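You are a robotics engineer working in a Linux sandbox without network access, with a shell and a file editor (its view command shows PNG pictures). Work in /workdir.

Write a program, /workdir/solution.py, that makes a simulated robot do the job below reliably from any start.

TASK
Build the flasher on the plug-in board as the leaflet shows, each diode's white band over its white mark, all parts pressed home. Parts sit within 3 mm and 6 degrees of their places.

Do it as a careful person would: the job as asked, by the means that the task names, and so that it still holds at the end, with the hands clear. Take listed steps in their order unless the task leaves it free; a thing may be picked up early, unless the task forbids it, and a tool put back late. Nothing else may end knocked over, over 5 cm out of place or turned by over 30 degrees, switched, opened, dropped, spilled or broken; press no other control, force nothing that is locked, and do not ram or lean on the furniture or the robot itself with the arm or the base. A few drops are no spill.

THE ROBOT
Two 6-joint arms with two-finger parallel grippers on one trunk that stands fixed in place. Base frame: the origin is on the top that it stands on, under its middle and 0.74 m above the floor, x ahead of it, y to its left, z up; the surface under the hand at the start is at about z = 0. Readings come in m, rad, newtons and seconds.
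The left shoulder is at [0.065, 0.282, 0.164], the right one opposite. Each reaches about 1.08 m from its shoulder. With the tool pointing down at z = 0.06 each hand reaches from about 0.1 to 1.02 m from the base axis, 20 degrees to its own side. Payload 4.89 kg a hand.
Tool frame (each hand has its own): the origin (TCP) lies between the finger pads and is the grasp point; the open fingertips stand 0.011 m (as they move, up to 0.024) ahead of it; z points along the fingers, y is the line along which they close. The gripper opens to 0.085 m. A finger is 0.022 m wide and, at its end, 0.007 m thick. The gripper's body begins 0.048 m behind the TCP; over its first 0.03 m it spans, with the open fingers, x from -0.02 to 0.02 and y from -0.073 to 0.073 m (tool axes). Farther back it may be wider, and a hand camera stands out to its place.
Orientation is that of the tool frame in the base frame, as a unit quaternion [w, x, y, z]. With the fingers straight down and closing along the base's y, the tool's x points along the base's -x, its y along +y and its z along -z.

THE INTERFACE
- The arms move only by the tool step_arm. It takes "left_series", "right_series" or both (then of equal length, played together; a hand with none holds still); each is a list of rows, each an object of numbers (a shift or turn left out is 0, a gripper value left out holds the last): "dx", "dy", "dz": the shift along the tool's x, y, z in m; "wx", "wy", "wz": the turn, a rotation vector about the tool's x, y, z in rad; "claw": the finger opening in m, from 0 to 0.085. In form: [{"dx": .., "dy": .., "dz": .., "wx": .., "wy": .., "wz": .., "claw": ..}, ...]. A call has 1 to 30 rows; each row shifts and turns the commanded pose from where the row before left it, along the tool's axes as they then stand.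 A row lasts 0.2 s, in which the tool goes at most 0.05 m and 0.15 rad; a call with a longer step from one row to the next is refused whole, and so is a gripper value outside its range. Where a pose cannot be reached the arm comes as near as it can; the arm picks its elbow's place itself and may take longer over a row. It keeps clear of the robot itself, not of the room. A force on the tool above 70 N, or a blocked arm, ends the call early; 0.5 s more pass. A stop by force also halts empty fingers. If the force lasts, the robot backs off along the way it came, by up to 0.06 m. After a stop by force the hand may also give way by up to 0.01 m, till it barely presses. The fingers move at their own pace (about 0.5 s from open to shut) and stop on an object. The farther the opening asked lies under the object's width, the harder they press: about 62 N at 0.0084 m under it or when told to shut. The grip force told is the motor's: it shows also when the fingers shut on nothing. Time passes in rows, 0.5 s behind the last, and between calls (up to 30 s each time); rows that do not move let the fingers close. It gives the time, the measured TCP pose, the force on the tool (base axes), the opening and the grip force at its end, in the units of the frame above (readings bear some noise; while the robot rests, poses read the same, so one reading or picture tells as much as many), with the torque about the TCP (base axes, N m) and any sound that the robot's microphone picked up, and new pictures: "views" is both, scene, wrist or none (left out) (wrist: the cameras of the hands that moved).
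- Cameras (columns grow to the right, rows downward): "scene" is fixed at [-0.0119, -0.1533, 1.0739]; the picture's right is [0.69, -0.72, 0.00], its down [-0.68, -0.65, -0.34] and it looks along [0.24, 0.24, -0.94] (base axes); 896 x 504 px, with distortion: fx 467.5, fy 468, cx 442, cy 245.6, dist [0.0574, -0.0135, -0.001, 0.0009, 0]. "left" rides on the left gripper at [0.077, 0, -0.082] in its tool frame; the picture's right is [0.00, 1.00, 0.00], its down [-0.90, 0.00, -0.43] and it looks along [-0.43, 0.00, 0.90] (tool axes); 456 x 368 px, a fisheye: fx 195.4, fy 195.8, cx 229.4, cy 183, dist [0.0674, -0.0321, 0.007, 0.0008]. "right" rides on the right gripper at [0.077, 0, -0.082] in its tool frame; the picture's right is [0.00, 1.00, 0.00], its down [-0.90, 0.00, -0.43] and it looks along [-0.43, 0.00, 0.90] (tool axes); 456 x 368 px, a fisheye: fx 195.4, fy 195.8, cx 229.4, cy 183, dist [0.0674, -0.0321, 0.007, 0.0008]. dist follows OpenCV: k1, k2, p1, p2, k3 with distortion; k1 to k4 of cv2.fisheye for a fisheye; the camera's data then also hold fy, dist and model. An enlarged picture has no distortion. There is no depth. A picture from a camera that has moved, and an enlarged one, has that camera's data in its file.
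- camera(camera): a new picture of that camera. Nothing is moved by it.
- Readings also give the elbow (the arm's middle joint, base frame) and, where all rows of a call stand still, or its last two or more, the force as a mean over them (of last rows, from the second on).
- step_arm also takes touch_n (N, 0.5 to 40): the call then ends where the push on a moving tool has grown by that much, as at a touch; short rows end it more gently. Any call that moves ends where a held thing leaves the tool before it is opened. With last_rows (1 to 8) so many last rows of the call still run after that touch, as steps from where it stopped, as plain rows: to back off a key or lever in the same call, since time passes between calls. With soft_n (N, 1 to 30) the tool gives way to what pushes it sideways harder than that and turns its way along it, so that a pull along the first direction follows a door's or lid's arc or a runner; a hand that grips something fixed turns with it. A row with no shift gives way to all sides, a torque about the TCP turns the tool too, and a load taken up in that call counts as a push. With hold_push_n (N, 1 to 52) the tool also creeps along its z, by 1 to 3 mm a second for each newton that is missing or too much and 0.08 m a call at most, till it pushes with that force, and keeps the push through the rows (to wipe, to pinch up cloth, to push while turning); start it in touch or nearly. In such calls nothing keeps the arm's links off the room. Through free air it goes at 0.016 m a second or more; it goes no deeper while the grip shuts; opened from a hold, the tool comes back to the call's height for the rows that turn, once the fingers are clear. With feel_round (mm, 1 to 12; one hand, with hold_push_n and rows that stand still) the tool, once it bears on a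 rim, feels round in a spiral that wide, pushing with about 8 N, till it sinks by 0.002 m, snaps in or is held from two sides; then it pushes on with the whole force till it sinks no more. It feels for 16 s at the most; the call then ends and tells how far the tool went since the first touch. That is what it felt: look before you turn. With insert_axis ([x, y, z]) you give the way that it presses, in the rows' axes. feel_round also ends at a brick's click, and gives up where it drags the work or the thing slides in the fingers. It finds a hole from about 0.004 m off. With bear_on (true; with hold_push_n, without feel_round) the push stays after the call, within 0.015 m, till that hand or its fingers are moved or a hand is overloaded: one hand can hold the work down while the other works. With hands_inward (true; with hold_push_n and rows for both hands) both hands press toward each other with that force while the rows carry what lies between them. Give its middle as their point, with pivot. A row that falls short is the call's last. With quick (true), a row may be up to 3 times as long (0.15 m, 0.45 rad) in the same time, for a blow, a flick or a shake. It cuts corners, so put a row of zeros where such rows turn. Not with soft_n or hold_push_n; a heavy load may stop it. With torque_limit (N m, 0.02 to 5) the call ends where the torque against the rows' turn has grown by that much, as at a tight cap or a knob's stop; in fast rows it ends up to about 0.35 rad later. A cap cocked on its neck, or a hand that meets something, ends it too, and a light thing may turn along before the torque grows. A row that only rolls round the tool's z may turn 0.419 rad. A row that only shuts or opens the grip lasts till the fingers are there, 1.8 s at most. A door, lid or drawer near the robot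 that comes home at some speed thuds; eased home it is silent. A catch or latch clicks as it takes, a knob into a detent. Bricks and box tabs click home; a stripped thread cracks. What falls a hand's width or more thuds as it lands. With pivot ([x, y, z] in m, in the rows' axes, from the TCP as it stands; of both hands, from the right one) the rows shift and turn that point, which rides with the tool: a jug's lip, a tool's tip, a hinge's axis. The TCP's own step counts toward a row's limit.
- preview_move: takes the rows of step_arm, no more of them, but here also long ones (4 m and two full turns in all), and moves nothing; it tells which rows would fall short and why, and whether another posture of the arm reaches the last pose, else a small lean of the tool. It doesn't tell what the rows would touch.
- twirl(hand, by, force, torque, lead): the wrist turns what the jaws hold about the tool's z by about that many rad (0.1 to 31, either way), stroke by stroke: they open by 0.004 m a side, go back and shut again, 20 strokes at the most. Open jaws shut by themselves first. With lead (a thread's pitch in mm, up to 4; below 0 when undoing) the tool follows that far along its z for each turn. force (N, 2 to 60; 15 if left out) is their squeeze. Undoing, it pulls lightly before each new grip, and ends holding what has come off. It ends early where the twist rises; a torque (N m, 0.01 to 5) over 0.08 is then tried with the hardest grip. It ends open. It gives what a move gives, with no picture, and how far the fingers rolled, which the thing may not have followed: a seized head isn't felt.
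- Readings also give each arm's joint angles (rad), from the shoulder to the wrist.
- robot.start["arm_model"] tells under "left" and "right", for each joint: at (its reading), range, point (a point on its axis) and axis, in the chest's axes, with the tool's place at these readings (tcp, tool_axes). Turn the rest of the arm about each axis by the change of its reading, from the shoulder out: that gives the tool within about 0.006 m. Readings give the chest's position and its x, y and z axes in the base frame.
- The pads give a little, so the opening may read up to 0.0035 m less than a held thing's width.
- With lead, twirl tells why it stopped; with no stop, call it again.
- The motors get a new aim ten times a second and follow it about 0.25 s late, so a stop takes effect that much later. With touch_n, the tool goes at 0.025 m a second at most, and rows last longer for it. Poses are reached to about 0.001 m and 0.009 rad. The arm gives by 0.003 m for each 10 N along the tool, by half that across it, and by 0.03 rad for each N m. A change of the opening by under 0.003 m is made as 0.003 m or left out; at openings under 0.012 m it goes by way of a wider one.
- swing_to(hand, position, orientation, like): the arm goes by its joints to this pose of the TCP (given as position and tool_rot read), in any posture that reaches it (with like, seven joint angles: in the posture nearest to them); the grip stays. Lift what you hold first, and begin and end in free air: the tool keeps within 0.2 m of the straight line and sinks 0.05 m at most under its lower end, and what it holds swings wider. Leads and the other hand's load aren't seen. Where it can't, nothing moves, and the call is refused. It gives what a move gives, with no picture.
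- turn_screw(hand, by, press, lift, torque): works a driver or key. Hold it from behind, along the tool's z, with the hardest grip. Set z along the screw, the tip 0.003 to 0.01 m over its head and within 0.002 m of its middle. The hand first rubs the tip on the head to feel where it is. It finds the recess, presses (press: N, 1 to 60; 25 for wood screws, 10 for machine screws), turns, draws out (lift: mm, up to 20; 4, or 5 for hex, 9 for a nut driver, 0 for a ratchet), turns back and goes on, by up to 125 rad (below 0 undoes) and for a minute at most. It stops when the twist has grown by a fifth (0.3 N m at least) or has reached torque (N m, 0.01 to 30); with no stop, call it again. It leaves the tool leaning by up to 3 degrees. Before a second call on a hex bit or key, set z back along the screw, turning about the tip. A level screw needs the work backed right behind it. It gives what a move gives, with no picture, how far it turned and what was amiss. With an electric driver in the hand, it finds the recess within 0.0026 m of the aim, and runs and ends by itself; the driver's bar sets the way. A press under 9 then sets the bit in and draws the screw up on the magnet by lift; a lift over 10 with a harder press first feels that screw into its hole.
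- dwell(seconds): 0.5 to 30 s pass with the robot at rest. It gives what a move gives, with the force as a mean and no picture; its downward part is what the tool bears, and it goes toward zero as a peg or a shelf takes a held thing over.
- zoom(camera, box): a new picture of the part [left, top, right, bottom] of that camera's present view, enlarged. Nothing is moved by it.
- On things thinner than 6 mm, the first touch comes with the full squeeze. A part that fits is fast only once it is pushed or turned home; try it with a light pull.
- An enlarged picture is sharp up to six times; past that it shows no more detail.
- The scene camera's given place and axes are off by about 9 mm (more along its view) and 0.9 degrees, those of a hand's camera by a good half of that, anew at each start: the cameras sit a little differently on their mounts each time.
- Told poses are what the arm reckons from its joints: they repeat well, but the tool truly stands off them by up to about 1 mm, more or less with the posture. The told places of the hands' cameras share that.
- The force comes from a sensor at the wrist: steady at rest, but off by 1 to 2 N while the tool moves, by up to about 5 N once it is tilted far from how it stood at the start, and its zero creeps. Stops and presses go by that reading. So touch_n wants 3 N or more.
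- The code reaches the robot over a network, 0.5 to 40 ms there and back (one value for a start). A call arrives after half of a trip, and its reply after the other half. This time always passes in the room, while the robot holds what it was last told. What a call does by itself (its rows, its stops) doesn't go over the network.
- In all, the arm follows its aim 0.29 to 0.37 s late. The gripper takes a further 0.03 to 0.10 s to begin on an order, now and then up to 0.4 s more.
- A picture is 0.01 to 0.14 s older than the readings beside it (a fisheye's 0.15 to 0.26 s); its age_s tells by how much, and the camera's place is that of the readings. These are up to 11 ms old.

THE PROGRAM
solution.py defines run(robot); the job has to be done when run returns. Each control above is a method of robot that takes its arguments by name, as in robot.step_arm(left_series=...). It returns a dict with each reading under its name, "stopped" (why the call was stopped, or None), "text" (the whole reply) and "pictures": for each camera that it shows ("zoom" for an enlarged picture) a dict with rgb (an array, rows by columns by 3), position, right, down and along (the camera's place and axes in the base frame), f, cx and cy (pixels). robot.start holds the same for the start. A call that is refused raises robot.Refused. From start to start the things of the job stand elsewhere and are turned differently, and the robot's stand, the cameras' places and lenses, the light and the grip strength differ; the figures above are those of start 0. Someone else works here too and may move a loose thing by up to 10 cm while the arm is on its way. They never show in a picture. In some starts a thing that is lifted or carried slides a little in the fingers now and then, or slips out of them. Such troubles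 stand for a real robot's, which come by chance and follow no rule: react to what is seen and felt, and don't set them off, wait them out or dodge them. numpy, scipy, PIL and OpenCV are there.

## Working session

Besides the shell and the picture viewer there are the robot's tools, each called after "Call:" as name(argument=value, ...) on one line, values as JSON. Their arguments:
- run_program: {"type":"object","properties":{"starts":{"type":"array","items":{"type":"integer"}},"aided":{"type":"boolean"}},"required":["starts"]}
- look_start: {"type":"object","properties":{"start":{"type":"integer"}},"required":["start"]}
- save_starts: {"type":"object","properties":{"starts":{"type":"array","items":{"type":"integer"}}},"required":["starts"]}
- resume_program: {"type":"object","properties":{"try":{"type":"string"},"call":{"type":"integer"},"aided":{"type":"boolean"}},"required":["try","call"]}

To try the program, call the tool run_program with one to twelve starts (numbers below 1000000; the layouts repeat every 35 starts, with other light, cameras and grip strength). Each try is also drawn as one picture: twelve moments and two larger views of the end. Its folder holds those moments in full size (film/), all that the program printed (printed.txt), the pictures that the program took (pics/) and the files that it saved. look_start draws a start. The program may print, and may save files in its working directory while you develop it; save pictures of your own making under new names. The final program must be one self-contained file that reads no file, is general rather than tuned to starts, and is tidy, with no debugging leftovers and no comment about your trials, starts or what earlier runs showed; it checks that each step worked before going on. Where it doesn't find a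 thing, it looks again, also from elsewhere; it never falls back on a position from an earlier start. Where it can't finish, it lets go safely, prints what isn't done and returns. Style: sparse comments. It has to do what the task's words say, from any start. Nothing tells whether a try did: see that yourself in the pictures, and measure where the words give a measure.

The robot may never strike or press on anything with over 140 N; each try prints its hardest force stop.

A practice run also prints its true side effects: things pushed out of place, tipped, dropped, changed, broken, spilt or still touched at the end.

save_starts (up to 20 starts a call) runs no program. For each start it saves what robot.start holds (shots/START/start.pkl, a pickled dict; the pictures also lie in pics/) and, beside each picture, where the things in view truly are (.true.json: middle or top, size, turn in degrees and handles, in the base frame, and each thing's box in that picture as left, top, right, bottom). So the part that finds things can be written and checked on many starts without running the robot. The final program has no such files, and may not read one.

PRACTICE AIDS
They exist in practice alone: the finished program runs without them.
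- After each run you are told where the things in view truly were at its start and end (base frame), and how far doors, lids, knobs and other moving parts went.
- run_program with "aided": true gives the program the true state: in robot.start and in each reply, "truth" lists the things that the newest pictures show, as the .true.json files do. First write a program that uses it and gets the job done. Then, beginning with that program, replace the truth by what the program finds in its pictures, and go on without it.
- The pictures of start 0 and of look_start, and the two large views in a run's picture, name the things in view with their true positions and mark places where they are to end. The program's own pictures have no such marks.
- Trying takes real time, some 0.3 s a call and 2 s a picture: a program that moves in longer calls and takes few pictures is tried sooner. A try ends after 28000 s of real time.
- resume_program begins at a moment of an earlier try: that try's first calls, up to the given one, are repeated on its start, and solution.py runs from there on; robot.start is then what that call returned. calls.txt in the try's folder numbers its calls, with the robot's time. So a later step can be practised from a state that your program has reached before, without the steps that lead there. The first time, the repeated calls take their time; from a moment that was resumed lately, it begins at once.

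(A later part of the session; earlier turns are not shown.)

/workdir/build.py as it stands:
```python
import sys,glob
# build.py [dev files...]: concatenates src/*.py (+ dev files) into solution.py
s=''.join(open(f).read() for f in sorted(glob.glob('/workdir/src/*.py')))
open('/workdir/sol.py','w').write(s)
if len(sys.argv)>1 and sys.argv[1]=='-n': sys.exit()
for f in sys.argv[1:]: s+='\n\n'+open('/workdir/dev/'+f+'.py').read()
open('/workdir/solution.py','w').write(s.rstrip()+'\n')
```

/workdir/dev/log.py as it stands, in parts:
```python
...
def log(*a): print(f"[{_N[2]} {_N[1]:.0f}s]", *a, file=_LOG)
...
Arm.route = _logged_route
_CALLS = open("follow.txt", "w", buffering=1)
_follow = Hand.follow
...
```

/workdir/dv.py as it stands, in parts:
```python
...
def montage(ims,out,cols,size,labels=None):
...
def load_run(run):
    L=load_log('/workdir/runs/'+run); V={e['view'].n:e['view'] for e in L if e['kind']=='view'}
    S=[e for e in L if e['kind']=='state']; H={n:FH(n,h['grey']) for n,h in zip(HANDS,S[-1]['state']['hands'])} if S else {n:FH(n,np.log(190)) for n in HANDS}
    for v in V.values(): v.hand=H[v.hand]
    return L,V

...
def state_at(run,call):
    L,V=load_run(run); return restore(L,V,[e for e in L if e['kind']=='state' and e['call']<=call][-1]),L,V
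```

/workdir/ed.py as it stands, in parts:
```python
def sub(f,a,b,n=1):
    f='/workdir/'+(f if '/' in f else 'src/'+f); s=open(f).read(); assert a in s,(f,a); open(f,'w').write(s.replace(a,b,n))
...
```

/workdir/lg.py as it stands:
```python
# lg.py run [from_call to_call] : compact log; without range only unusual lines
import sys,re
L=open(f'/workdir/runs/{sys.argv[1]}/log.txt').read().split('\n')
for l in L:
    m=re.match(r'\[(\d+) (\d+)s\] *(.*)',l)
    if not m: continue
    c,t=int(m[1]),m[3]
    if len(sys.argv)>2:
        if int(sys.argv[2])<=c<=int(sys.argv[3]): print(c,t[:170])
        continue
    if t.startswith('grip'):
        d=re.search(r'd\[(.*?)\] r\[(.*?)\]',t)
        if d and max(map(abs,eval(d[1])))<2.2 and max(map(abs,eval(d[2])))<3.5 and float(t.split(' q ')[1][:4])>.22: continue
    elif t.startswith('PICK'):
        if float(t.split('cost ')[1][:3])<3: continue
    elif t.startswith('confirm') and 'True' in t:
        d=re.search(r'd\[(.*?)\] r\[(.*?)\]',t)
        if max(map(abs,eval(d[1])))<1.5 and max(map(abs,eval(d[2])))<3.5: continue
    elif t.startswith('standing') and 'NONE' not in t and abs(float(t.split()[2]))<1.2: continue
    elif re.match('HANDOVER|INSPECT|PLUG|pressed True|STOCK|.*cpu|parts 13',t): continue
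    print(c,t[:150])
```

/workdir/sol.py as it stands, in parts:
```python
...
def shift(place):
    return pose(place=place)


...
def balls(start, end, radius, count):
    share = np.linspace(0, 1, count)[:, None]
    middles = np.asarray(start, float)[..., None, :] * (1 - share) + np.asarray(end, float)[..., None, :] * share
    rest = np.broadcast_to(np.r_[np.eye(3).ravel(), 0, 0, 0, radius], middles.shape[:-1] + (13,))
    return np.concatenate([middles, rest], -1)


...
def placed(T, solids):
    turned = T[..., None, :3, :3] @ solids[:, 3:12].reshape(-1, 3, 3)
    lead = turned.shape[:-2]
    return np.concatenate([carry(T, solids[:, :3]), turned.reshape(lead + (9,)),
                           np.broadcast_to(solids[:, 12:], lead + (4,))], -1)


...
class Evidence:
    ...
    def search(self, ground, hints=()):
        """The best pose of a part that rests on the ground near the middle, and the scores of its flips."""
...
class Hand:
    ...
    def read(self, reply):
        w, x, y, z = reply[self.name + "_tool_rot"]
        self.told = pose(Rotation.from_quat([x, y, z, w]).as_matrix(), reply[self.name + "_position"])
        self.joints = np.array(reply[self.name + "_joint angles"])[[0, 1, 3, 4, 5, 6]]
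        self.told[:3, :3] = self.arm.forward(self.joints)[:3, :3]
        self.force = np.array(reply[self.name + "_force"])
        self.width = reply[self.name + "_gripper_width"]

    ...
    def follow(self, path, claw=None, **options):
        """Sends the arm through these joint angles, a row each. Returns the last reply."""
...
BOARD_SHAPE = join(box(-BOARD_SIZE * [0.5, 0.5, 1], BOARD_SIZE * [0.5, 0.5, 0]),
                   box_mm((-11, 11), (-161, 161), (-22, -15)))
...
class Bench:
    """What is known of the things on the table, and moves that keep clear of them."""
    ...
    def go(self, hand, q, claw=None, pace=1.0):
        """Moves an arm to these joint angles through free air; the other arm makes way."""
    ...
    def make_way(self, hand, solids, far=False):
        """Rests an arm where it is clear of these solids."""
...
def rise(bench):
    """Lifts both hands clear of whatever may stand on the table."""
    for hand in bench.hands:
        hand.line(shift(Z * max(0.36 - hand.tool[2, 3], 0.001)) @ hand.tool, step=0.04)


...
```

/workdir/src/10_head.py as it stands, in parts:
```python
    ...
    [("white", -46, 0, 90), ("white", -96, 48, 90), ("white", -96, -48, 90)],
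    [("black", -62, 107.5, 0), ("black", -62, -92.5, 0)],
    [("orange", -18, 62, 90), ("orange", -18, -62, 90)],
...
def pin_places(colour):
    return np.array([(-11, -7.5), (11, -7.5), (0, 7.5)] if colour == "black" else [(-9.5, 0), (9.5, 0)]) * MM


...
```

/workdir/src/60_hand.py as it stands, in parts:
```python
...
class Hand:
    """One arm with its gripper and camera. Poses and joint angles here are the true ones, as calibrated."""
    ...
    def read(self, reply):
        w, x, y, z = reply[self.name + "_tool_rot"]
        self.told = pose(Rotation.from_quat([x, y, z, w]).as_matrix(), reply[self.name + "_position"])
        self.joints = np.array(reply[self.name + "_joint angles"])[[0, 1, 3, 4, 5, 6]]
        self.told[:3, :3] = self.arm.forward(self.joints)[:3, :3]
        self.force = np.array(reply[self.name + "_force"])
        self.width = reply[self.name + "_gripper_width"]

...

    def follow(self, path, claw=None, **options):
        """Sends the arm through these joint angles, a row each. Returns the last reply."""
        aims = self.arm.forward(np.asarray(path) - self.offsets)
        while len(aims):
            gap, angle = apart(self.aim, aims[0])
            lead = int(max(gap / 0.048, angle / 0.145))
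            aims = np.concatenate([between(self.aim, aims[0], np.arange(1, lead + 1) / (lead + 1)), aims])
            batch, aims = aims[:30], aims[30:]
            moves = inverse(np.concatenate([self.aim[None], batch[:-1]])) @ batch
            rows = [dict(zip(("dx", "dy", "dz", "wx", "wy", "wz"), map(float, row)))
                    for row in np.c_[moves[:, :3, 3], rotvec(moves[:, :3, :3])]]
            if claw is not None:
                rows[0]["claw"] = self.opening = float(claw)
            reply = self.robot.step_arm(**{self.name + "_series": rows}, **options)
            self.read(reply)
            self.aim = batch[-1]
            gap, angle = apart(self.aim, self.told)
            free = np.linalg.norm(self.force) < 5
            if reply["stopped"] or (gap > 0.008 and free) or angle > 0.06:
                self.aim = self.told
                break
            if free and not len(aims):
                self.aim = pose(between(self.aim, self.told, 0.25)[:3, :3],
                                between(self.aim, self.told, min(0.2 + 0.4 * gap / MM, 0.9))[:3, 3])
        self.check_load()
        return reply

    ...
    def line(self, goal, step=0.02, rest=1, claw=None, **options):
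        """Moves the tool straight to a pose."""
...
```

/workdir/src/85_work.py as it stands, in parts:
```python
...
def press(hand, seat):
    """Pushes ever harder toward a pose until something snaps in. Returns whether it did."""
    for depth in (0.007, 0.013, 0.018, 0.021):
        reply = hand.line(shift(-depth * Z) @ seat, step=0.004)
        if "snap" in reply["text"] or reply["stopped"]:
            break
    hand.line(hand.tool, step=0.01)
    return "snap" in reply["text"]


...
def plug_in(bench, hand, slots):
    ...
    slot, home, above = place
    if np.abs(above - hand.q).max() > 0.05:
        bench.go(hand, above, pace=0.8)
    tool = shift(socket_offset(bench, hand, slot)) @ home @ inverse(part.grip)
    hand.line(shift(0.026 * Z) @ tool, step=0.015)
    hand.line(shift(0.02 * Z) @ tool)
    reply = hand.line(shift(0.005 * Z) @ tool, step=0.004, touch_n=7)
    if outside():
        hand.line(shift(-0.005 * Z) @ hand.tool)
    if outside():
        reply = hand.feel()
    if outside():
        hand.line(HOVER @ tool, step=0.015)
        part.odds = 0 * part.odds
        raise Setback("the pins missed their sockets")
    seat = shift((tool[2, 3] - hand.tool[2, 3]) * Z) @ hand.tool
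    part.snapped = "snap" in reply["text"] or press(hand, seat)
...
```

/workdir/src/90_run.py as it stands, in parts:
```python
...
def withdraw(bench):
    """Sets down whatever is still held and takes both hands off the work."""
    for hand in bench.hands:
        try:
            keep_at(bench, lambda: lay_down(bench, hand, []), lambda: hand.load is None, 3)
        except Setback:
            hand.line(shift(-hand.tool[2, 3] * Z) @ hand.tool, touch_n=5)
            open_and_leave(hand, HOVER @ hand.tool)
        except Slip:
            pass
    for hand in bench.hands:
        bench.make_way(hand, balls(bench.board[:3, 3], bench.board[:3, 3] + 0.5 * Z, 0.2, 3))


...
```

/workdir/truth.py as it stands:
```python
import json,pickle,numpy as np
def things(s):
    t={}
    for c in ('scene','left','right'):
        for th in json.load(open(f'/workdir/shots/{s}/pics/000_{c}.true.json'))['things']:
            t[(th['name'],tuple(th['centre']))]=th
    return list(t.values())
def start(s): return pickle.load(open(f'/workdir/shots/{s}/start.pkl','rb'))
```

View /workdir/runs/021_start23/film.png

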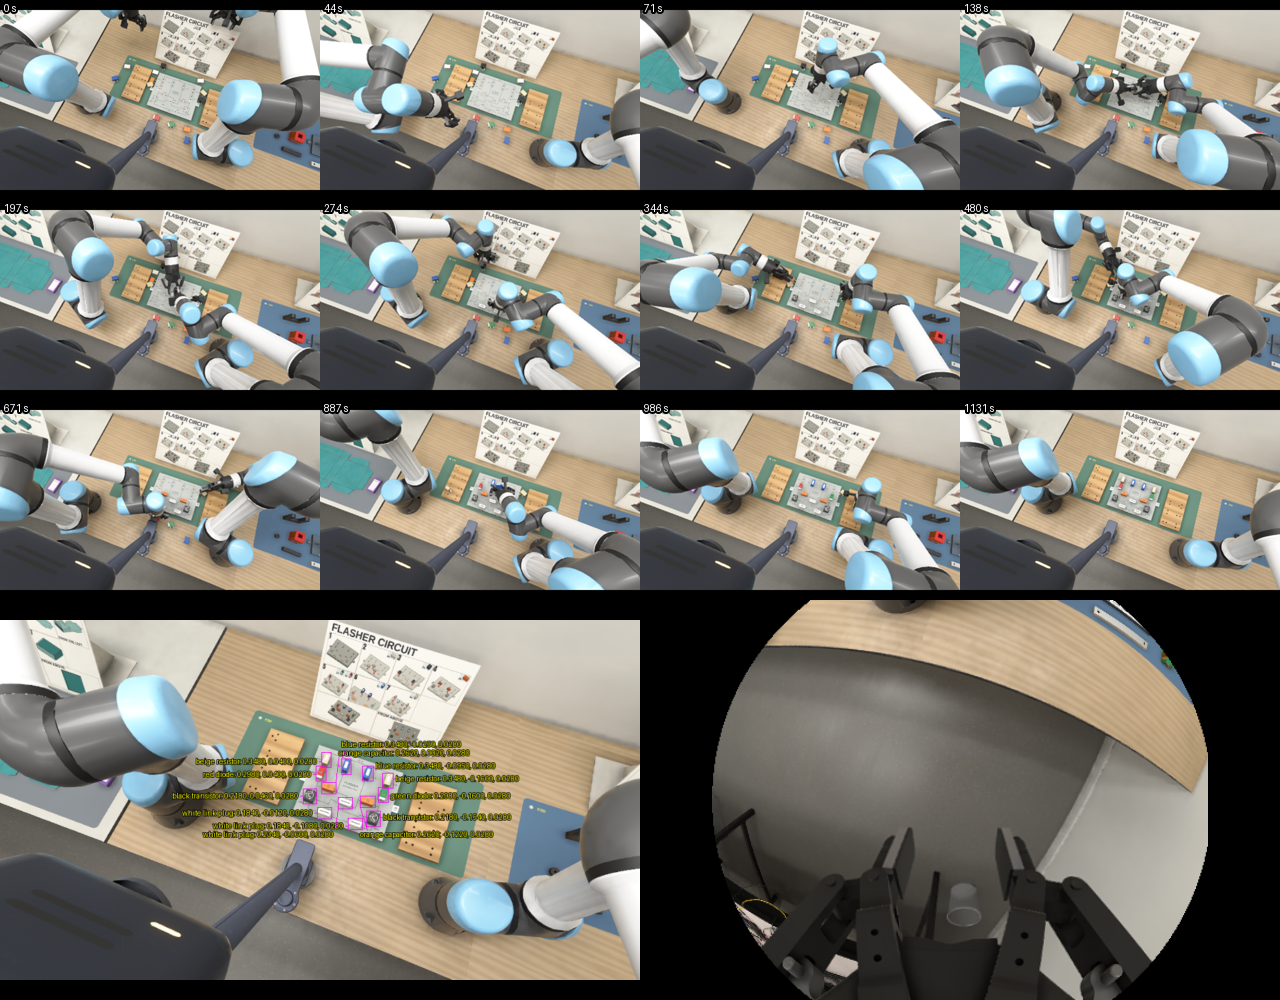

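```bash
cd /workdir; python3 lg.py 021_start4 495 510; grep -E "^(50[0-7]|73[0-5]) " runs/021_start4/follow.txt | cut -c1-170; python3 lg.py 021_start18 234 256; for s in 4 23 18 0; do grep -c "standing" runs/021_start$s/log.txt; done; grep -h standing runs/021_start*/log.txt | awk '{print $5}' | sort -n | awk '{a[NR]=$1} END {print a[1],a[int(NR/10)],a[int(NR/2)],a[int(NR*.9)],a[NR]}'
```

```text
496 HANDOVER from right
501 grip r view 200 q 0.42 lead 45 d[-0.4, -0.9, -1.2] r[-2.0, -0.1, -0.0] at [0.8, 0.4, 15.5] other d[-0.2, 1.3, 0.3]
506 carry_on raised Setback the handover failed
506 HANDOVER from right
502 928.1 l hand_over 3  [374.6, 176.8, 122.8] miss [2.0, 1.8, 0.1] 0.34 F [0.9, 1.7, -7.3] w 29.6
503 930.1 l creep 3 {'touch_n': 6} [379.2, 150.8, 110.0] miss [2.0, 2.5, -0.0] 0.36 F [1.4, 1.6, -6.9] w 29.6
504 931.1 l creep 2 {'touch_n': 6} [379.2, 150.8, 110.0] miss [2.0, 2.5, -0.0] 0.36 F [0.9, 1.6, -6.6] w 29.6
506 933.4 l hand_over 4  [369.7, 203.6, 134.9] miss [1.6, 1.8, -0.6] 0.2 F [1.4, 1.4, -7.5] w 29.6
507 937.3 l make_way 16  [434.9, 562.7, 419.9] miss [0.4, 2.0, -0.4] 0.27 F [0.6, 0.6, -0.8] w 29.6
731 1357.5 l make_way 23  [348.2, 704.1, 457.4] miss [-86.3, 143.4, 37.1] 23.69 F [0.4, 0.3, -1.0] w 29.6
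732 1358.9 l make_way 3  [277.7, 761.2, 474.9] miss [-0.7, -0.2, -0.2] 0.2 F [0.7, 0.7, -0.6] w 29.6
733 1363.3 l make_way 19  [-261.8, 654.4, 421.5] miss [0.6, -1.8, 1.2] 0.26 F [1.1, -0.2, -1.0] w 29.6
735 1373.6 r make_way 44  [435.7, -560.1, 418.4] miss [0.8, 0.5, -0.5] 0.02 F [0.8, -0.7, -0.7] w 50.4
235 confirm black True views [138] d[0.6, -0.0, -0.1] r[-0.0, 0.0, -0.2] lead 0 
241 INSPECT
244 grip r view 140 q 0.40 lead 1 d[0.2, -0.5, 0.5] r[-0.0, 0.3, 0.1] at [-0.0, -0.5, 16.0] other d[-0.3, 0.2, -0.6]
244 carry_on raised Setback the part is hard to see in the fingers
245 INSPECT
248 grip r view 142 q 0.34 lead 14 d[0.1, -0.1, -0.5] r[0.0, -0.0, 0.0] at [-0.1, -0.6, 16.5] other d[-0.7, 0.5, -0.5]
249 PLUG right ('black', -62, -92.5, 0) sockets [0.3, -0.1, 0.0] view 143
254 step_arm {'right_series': 5, 'hold_push_n': 12, 'feel_round': 4, 'insert_axis': 3} stopped in row 5 (right hand): it sank and bears again, or is held from two sides; the 
26
26
26
26
-0.3 0.2 0.7 1.2 1.8
```

```bash
cd /workdir; cat > fl.py <<'EOF'
# fl.py runs... : insertion statistics
import sys,re,numpy as np
for run in sys.argv[1:]:
    L=open(f'/workdir/runs/{run}/log.txt').read().split('\n'); F={}
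    for l in open(f'/workdir/runs/{run}/follow.txt'):
        m=re.match(r'(\d+) \S+ (\w) (\w+) .*?(\[[^\]]*\]) miss (\[[^\]]*\]) \S+ F (\[[^\]]*\]) w (\S+)',l); F[int(m[1])]=(m[2],m[3],np.array(eval(m[4])),np.array(eval(m[5])),np.array(eval(m[6])),float(m[7]))
    g=None
    for i,l in enumerate(L):
        if ' grip ' in l: g=l
        if 'PLUG' in l:
            c=int(l[1:].split()[0]); nxt=[x for x in L[i+1:i+5]]; 
            p=next((x for x in nxt if 'pressed' in x),None); feel=any('feel_round' in x for x in nxt[:2])
            m=re.search(r"PLUG (\w)\w+ \('(\w+)', (\S+), (\S+), .*sockets (\[.*\])",l)
            a=F.get(c+2); 
            if not p or not a: print(run,c,'??'); continue
            e=int(p[1:].split()[0]); b=F[max(k for k in F if k<=e)]
            d=(b[2]-a[2])[:2]; on=np.array(eval(re.search(r'on board (\[.*?\])',p)[1]))[:2]-[float(m[3]),float(m[4])]
            if feel or np.hypot(*d)>1.2: print(run[9:],c,m[1],m[2],'w',a[5],'FEEL' if feel else '','moved',d.round(1),'on',on.round(1),'sock',m[5],'miss',a[3][:2],'F',b[4],re.search(r' at (.*)',g)[1])
EOF
python3 fl.py 021_start4 021_start23 021_start18 021_start0 017_start24; cat > t12.py <<'EOF'
from dv import *
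b,L,V=state_at('021_start4',735)
import re
EOF
grep -E "^7(29|30|31) " runs/021_start4/follow.txt | cut -c1-150;  grep -E "^\[731 " runs/021_start4/log.txt | cut -c1-250
```

```text
4 286 r black w 30.0 FEEL moved [-0.7 -2.6] on [-0.9 -1.2] sock [-0.3, 0.3, -0.0] miss [-0.2  0.7] F [ 0.7 -0.9  0.7] [1.8, -0.8, 17.1] other d[-0.6, -0.3, -0.8]
4 557 r blue w 18.0  moved [0.8 0.9] on [ 0.1 -0.2] sock [-0.0, -0.4, -0.0] miss [-0.6 -0.6] F [ 0.1 -0.1  1.1] [-0.8, 1.3, 17.4] other d[-0.6, 0.8, -0.3]
4 664 r beige w 18.0 FEEL moved [-2.5 -0.7] on [-0.9 -0.1] sock [0.4, -0.2, -0.0] miss [0.4 0.4] F [ 1.1 -0.4  0.7] [-0.8, 1.3, 16.5] other d[-0.5, -0.1, -1.1]
23 301 l black w 29.9  moved [ 0.3 -1.9] on [ 0.  -1.7] sock [-0.5, 0.2, -0.0] miss [0.2 0.1] F [3.4 1.6 0.5] [-0.4, 0.7, 18.0] other d[0.5, -0.0, -0.9]
23 498 l green w 18.0  moved [1.9 0.6] on [2.  0.2] sock [0.1, 0.4, -0.0] miss [-0.2 -0.7] F [ 0.3 -0.4 -1.9] [-3.1, 0.5, 23.0] other d[-1.5, -0.0, 0.9]
18 249 r black w 30.0 FEEL moved [ 0.5 -1.4] on [ 0.7 -1.8] sock [0.3, -0.1, 0.0] miss [-0.1 -0.1] F [ 0.2 -0.1 -2.4] [-0.1, -0.6, 16.5] other d[-0.7, 0.5, -0.5]
0 237 l white w 38.0 FEEL moved [1.5 0.7] on [1.7 0.1] sock [0.3, -0.3, 0.0] miss [ 0.  -0.2] F [-0.3  0.1  0.3] [0.2, -0.1, 15.0] other d[1.8, 1.9, -0.7]
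0 286 r black w 30.1 FEEL moved [-0.8 -2.6] on [-0.1 -2. ] sock [0.3, 0.1, -0.0] miss [-0.   0.1] F [-0.5  0.7  0.4] [1.7, 0.6, 16.3] other d[0.1, 0.5, 0.2]
0 320 l black w 30.1  moved [ 0.9 -1.5] on [ 0.6 -1.1] sock [-0.2, 0.2, -0.0] miss [-0.3  0.2] F [-0.1 -0.6 -2.8] [0.0, 0.2, 18.3] other d[1.0, -0.8, -0.1]
0 455 r green w 38.3  moved [ 1.6 -0.5] on [0.3 0. ] sock [-0.6, 0.2, -0.0] miss [-0.6  0.4] F [ 0.   0.6 -2.2] [-0.6, 0.4, 16.1] other d[0.0, 0.3, -0.1]
24 233 r white w 38.0 FEEL moved [ 0.3 -0.3] on [ 0.7 -0.2] sock [0.2, -0.0, 0.0] miss [-0.3 -0.1] F [-0.7  0.1  1.6] [-0.1, 0.6, 16.5] other d[-0.8, -0.8, 0.1]
24 333 l black w 30.1  moved [ 0.3 -1.4] on [ 1.2 -0.6] sock [0.6, 0.7, 0.0] miss [0.3 0.3] F [-3.7 -6.7  0.4] [-1.1, 0.5, 18.5] other d[-0.5, 0.0, -0.3]
24 398 r orange w 38.0 FEEL moved [-0.8  0.1] on [0.4 0.9] sock [0.5, 0.3, 0.0] miss [-0.4  0.2] F [ 4.1 -7.8 10. ] [-2.1, 0.4, 19.5] other d[1.1, 0.1, -0.1]
24 525 l blue w 18.0  moved [1.1 0.5] on [1.3 0.9] sock [0.5, 0.5, 0.0] miss [-0.2 -0.1] F [-2.7 -0.5 -5.6] [0.4, 0.5, 18.3] other d[-0.2, -0.3, -0.0]
729 1352.4 r go 26  [62.8, 308.5, 281.8] miss [-0.2, -0.2, -0.4] 0.19 F [0.8, -1.6, 0.5] w 50.4
731 1357.5 l make_way 23  [348.2, 704.1, 457.4] miss [-86.3, 143.4, 37.1] 23.69 F [0.4, 0.3, -1.0] w 29.6
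[731 1358s]     step_arm {'left_series': 23} None ['left hand out of reach, approached as far as the arm can: row 17 (row 17: the arm would meet the other arm; short by 0.04 m and 0.105 rad)']
```

```bash
cd /workdir; python3 - <<'EOF'
from ed import *
sub('10_head.py','("black", -62, 107.5, 0), ("black", -62, -92.5, 0)','("black", -62, 106, 0), ("black", -62, -94, 0)')
sub('10_head.py','[(-11, -7.5), (11, -7.5), (0, 7.5)]','[(-11, -6), (11, -6), (0, 9)]')
sub('60_hand.py','''    def follow(self, path, claw=None, **options):''','''    def follow(self, path, claw=None, pushing=False, **options):''')
sub('60_hand.py','''            free = np.linalg.norm(self.force) < 5
            if reply["stopped"] or (gap > 0.008 and free) or angle > 0.06:''','''            if reply["stopped"] or (gap > 0.008 and not pushing) or angle > 0.06:''')
sub('60_hand.py','if free and not len(aims):','if not pushing and not len(aims):')
sub('60_hand.py','''        self.force = np.array(reply[self.name + "_force"])
''','')
sub('85_work.py','hand.line(shift(-depth * Z) @ seat, step=0.004)','hand.line(shift(-depth * Z) @ seat, step=0.004, pushing=True)')
sub('85_work.py','hand.line(hand.tool, step=0.01)','hand.line(hand.tool, step=0.01, pushing=True)')
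sub('85_work.py','hand.line(shift(-0.005 * Z) @ hand.tool)','hand.line(shift(-0.005 * Z) @ hand.tool, pushing=True)')
sub('90_run.py','bench.make_way(hand, balls(bench.board[:3, 3], bench.board[:3, 3] + 0.5 * Z, 0.2, 3))','bench.make_way(hand, placed(bench.board, BOARD_SHAPE))')
s=open('dev/log.py').read()
s=s.replace('_CALLS = open(','''_read = Hand.read
def _logged_read(self, reply):
    _read(self, reply); self.force = np.array(reply[self.name + "_force"])
Hand.read = _logged_read
_CALLS = open(''')
open('dev/log.py','w').write(s)
from dv import *
L,V=load_run('021_start23'); ims=[V[n].rgb for n in (269,270,271)]+[V[3].rgb]
montage(ims,'v/a.png',4,400)
EOF
grep -n "self.force\|\.force" src/*.py
```

```text
(no output)
```

View /workdir/v/a.png

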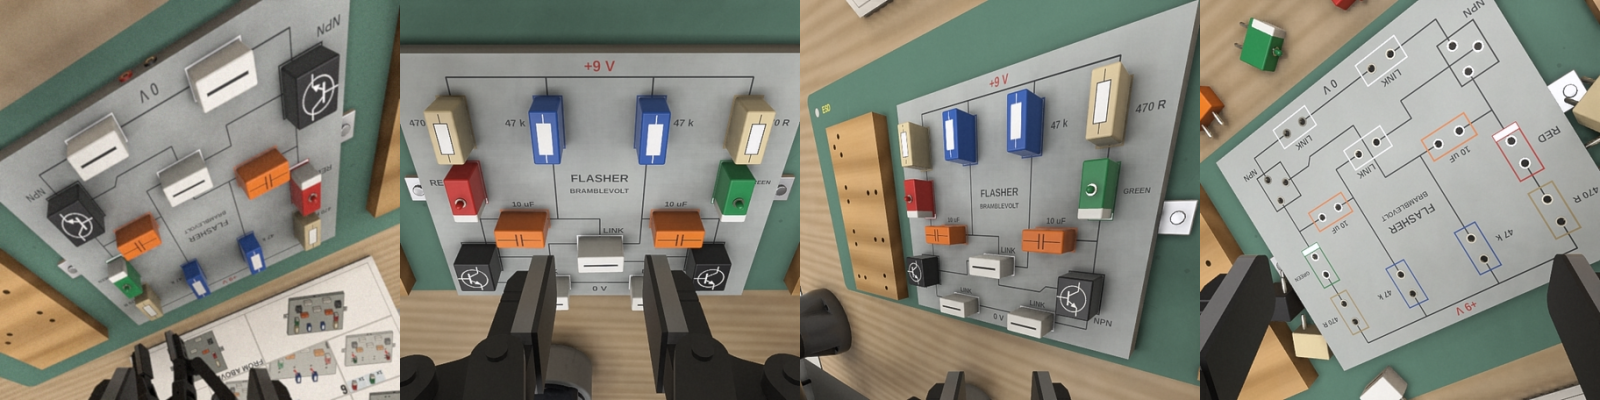

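```bash
cd /workdir; cat > dev/exp.py <<'EOF'
def run(robot):
    b = Bench(robot); rise(b); ims = []
    for h in b.hands:
        for yaw in (-1.5, -2.4):
            b.go(h, np.array([yaw, -0.5, 1.5, 1.9, np.pi / 2, 0]))
            ims.append(robot.camera(camera=h.name)["pictures"][h.name]["rgb"])
    cv2.imwrite("behind.png", np.hstack(ims)[..., ::-1])
EOF
python3 build.py exp
```

```text
(no output)
```

Call:
run_program(starts=[4,22])

```text
start 4: the program ran to its end; ended at 20 s after 11 calls; force stops 0; side effects: none; picture: runs/022_start4/film.png
truly, at the start (base frame, m): white link plug middle [0.384, 0.714, 0.009], turned 84.0 degrees; beige resistor middle [0.144, 0.53, 0.009], turned 131.0 degrees; red diode middle [0.179, 0.344, 0.009], turned -112.0 degrees; orange capacitor middle [0.498, 0.492, 0.009], turned 134.0 degrees; blue resistor middle [0.416, 0.506, 0.009], turned -87.0 degrees; white link plug middle [0.1, 0.612, 0.009], turned -77.0 degrees; black transistor middle [0.275, 0.767, 0.015], turned 53.0 degrees; orange capacitor middle [0.494, 0.257, 0.009], turned 108.0 degrees; blue resistor middle [0.283, 0.172, 0.009], turned 119.0 degrees; green diode middle [0.236, -0.068, 0.009], turned -52.0 degrees; white link plug middle [0.101, 0.115, 0.009], turned -5.0 degrees; beige resistor middle [0.128, -0.019, 0.009], turned -113.0 degrees; black transistor middle [0.463, 0.185, 0.015], turned -171.0 degrees; parts holder middle [0.33, 0.09, 0.01], turned -90.0 degrees; flasher leaflet middle [0.658, 0.307, 0.133], turned -88.0 degrees; parts case middle [0.135, 1.065, 0.009], turned -94.0 degrees
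truly, at the end (base frame, m): white link plug middle [0.384, 0.714, 0.009], turned 84.0 degrees; beige resistor middle [0.144, 0.53, 0.009], turned 131.0 degrees; orange capacitor middle [0.498, 0.492, 0.009], turned 134.0 degrees; blue resistor middle [0.416, 0.506, 0.009], turned -87.0 degrees; white link plug middle [0.1, 0.612, 0.009], turned -77.0 degrees; black transistor middle [0.275, 0.767, 0.015], turned 53.0 degrees; green diode middle [0.236, -0.068, 0.009], turned -52.0 degrees; white link plug middle [0.101, 0.115, 0.009], turned -5.0 degrees; beige resistor middle [0.128, -0.019, 0.009], turned -113.0 degrees

start 22: the program ran to its end; ended at 19 s after 10 calls; force stops 0; side effects: none; picture: runs/022_start22/film.png
truly, at the start (base frame, m): white link plug middle [0.158, 0.009, 0.009], turned -34.0 degrees; beige resistor middle [0.245, 0.419, 0.009], turned -108.0 degrees; red diode middle [0.363, 0.415, 0.009], turned -111.0 degrees; orange capacitor middle [0.37, 0.208, 0.019], turned 36.0 degrees; blue resistor middle [0.483, 0.208, 0.009], turned 12.0 degrees; white link plug middle [0.056, 0.26, 0.009], turned 83.0 degrees; black transistor middle [0.485, -0.006, 0.015], turned -48.0 degrees; orange capacitor middle [0.488, -0.185, 0.009], turned -130.0 degrees; blue resistor middle [0.255, -0.13, 0.009], turned 62.0 degrees; green diode middle [0.363, -0.341, 0.009], turned 128.0 degrees; white link plug middle [0.457, -0.12, 0.009], turned -134.0 degrees; beige resistor middle [0.076, -0.236, 0.009], turned -2.0 degrees; black transistor middle [0.223, -0.331, 0.015], turned -61.0 degrees; flasher leaflet middle [0.642, 0.023, 0.133], turned -89.0 degrees; horseshoe core middle [0.43, -0.645, 0.036], turned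 -86.0 degrees; thumb nut middle [0.305, -0.58, 0.007], turned -90.0 degrees
truly, at the end (base frame, m): white link plug middle [0.158, 0.009, 0.009], turned -34.0 degrees; beige resistor middle [0.245, 0.419, 0.009], turned -108.0 degrees; red diode middle [0.363, 0.415, 0.009], turned -111.0 degrees; orange capacitor middle [0.37, 0.208, 0.019], turned 36.0 degrees; blue resistor middle [0.483, 0.208, 0.009], turned 12.0 degrees; white link plug middle [0.056, 0.26, 0.009], turned 83.0 degrees; black transistor middle [0.485, -0.006, 0.015], turned -48.0 degrees; orange capacitor middle [0.488, -0.185, 0.009], turned -130.0 degrees; blue resistor middle [0.255, -0.13, 0.009], turned 62.0 degrees; green diode middle [0.363, -0.341, 0.009], turned 128.0 degrees; white link plug middle [0.457, -0.12, 0.009], turned -134.0 degrees; beige resistor middle [0.076, -0.236, 0.009], turned -2.0 degrees; black transistor middle [0.223, -0.331, 0.015], turned -61.0 degrees
```

```bash
cd /workdir; python3 build.py log; python3 - <<'EOF'
import cv2,numpy as np
a=np.vstack([cv2.imread(f'runs/022_start{s}/behind.png') for s in (4,22)]); cv2.imwrite('v/a.png',cv2.resize(a,None,fx=.75,fy=.75,interpolation=cv2.INTER_AREA))
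from truth import start
print({tuple(np.round(np.array(start(s)['arm_model'][h]['point'][0])+start(s)['chest position'],2).tolist()) for s in range(35) for h in ('left',)})
EOF
```

```text
{(0.06, 0.42, 0.16)}
```

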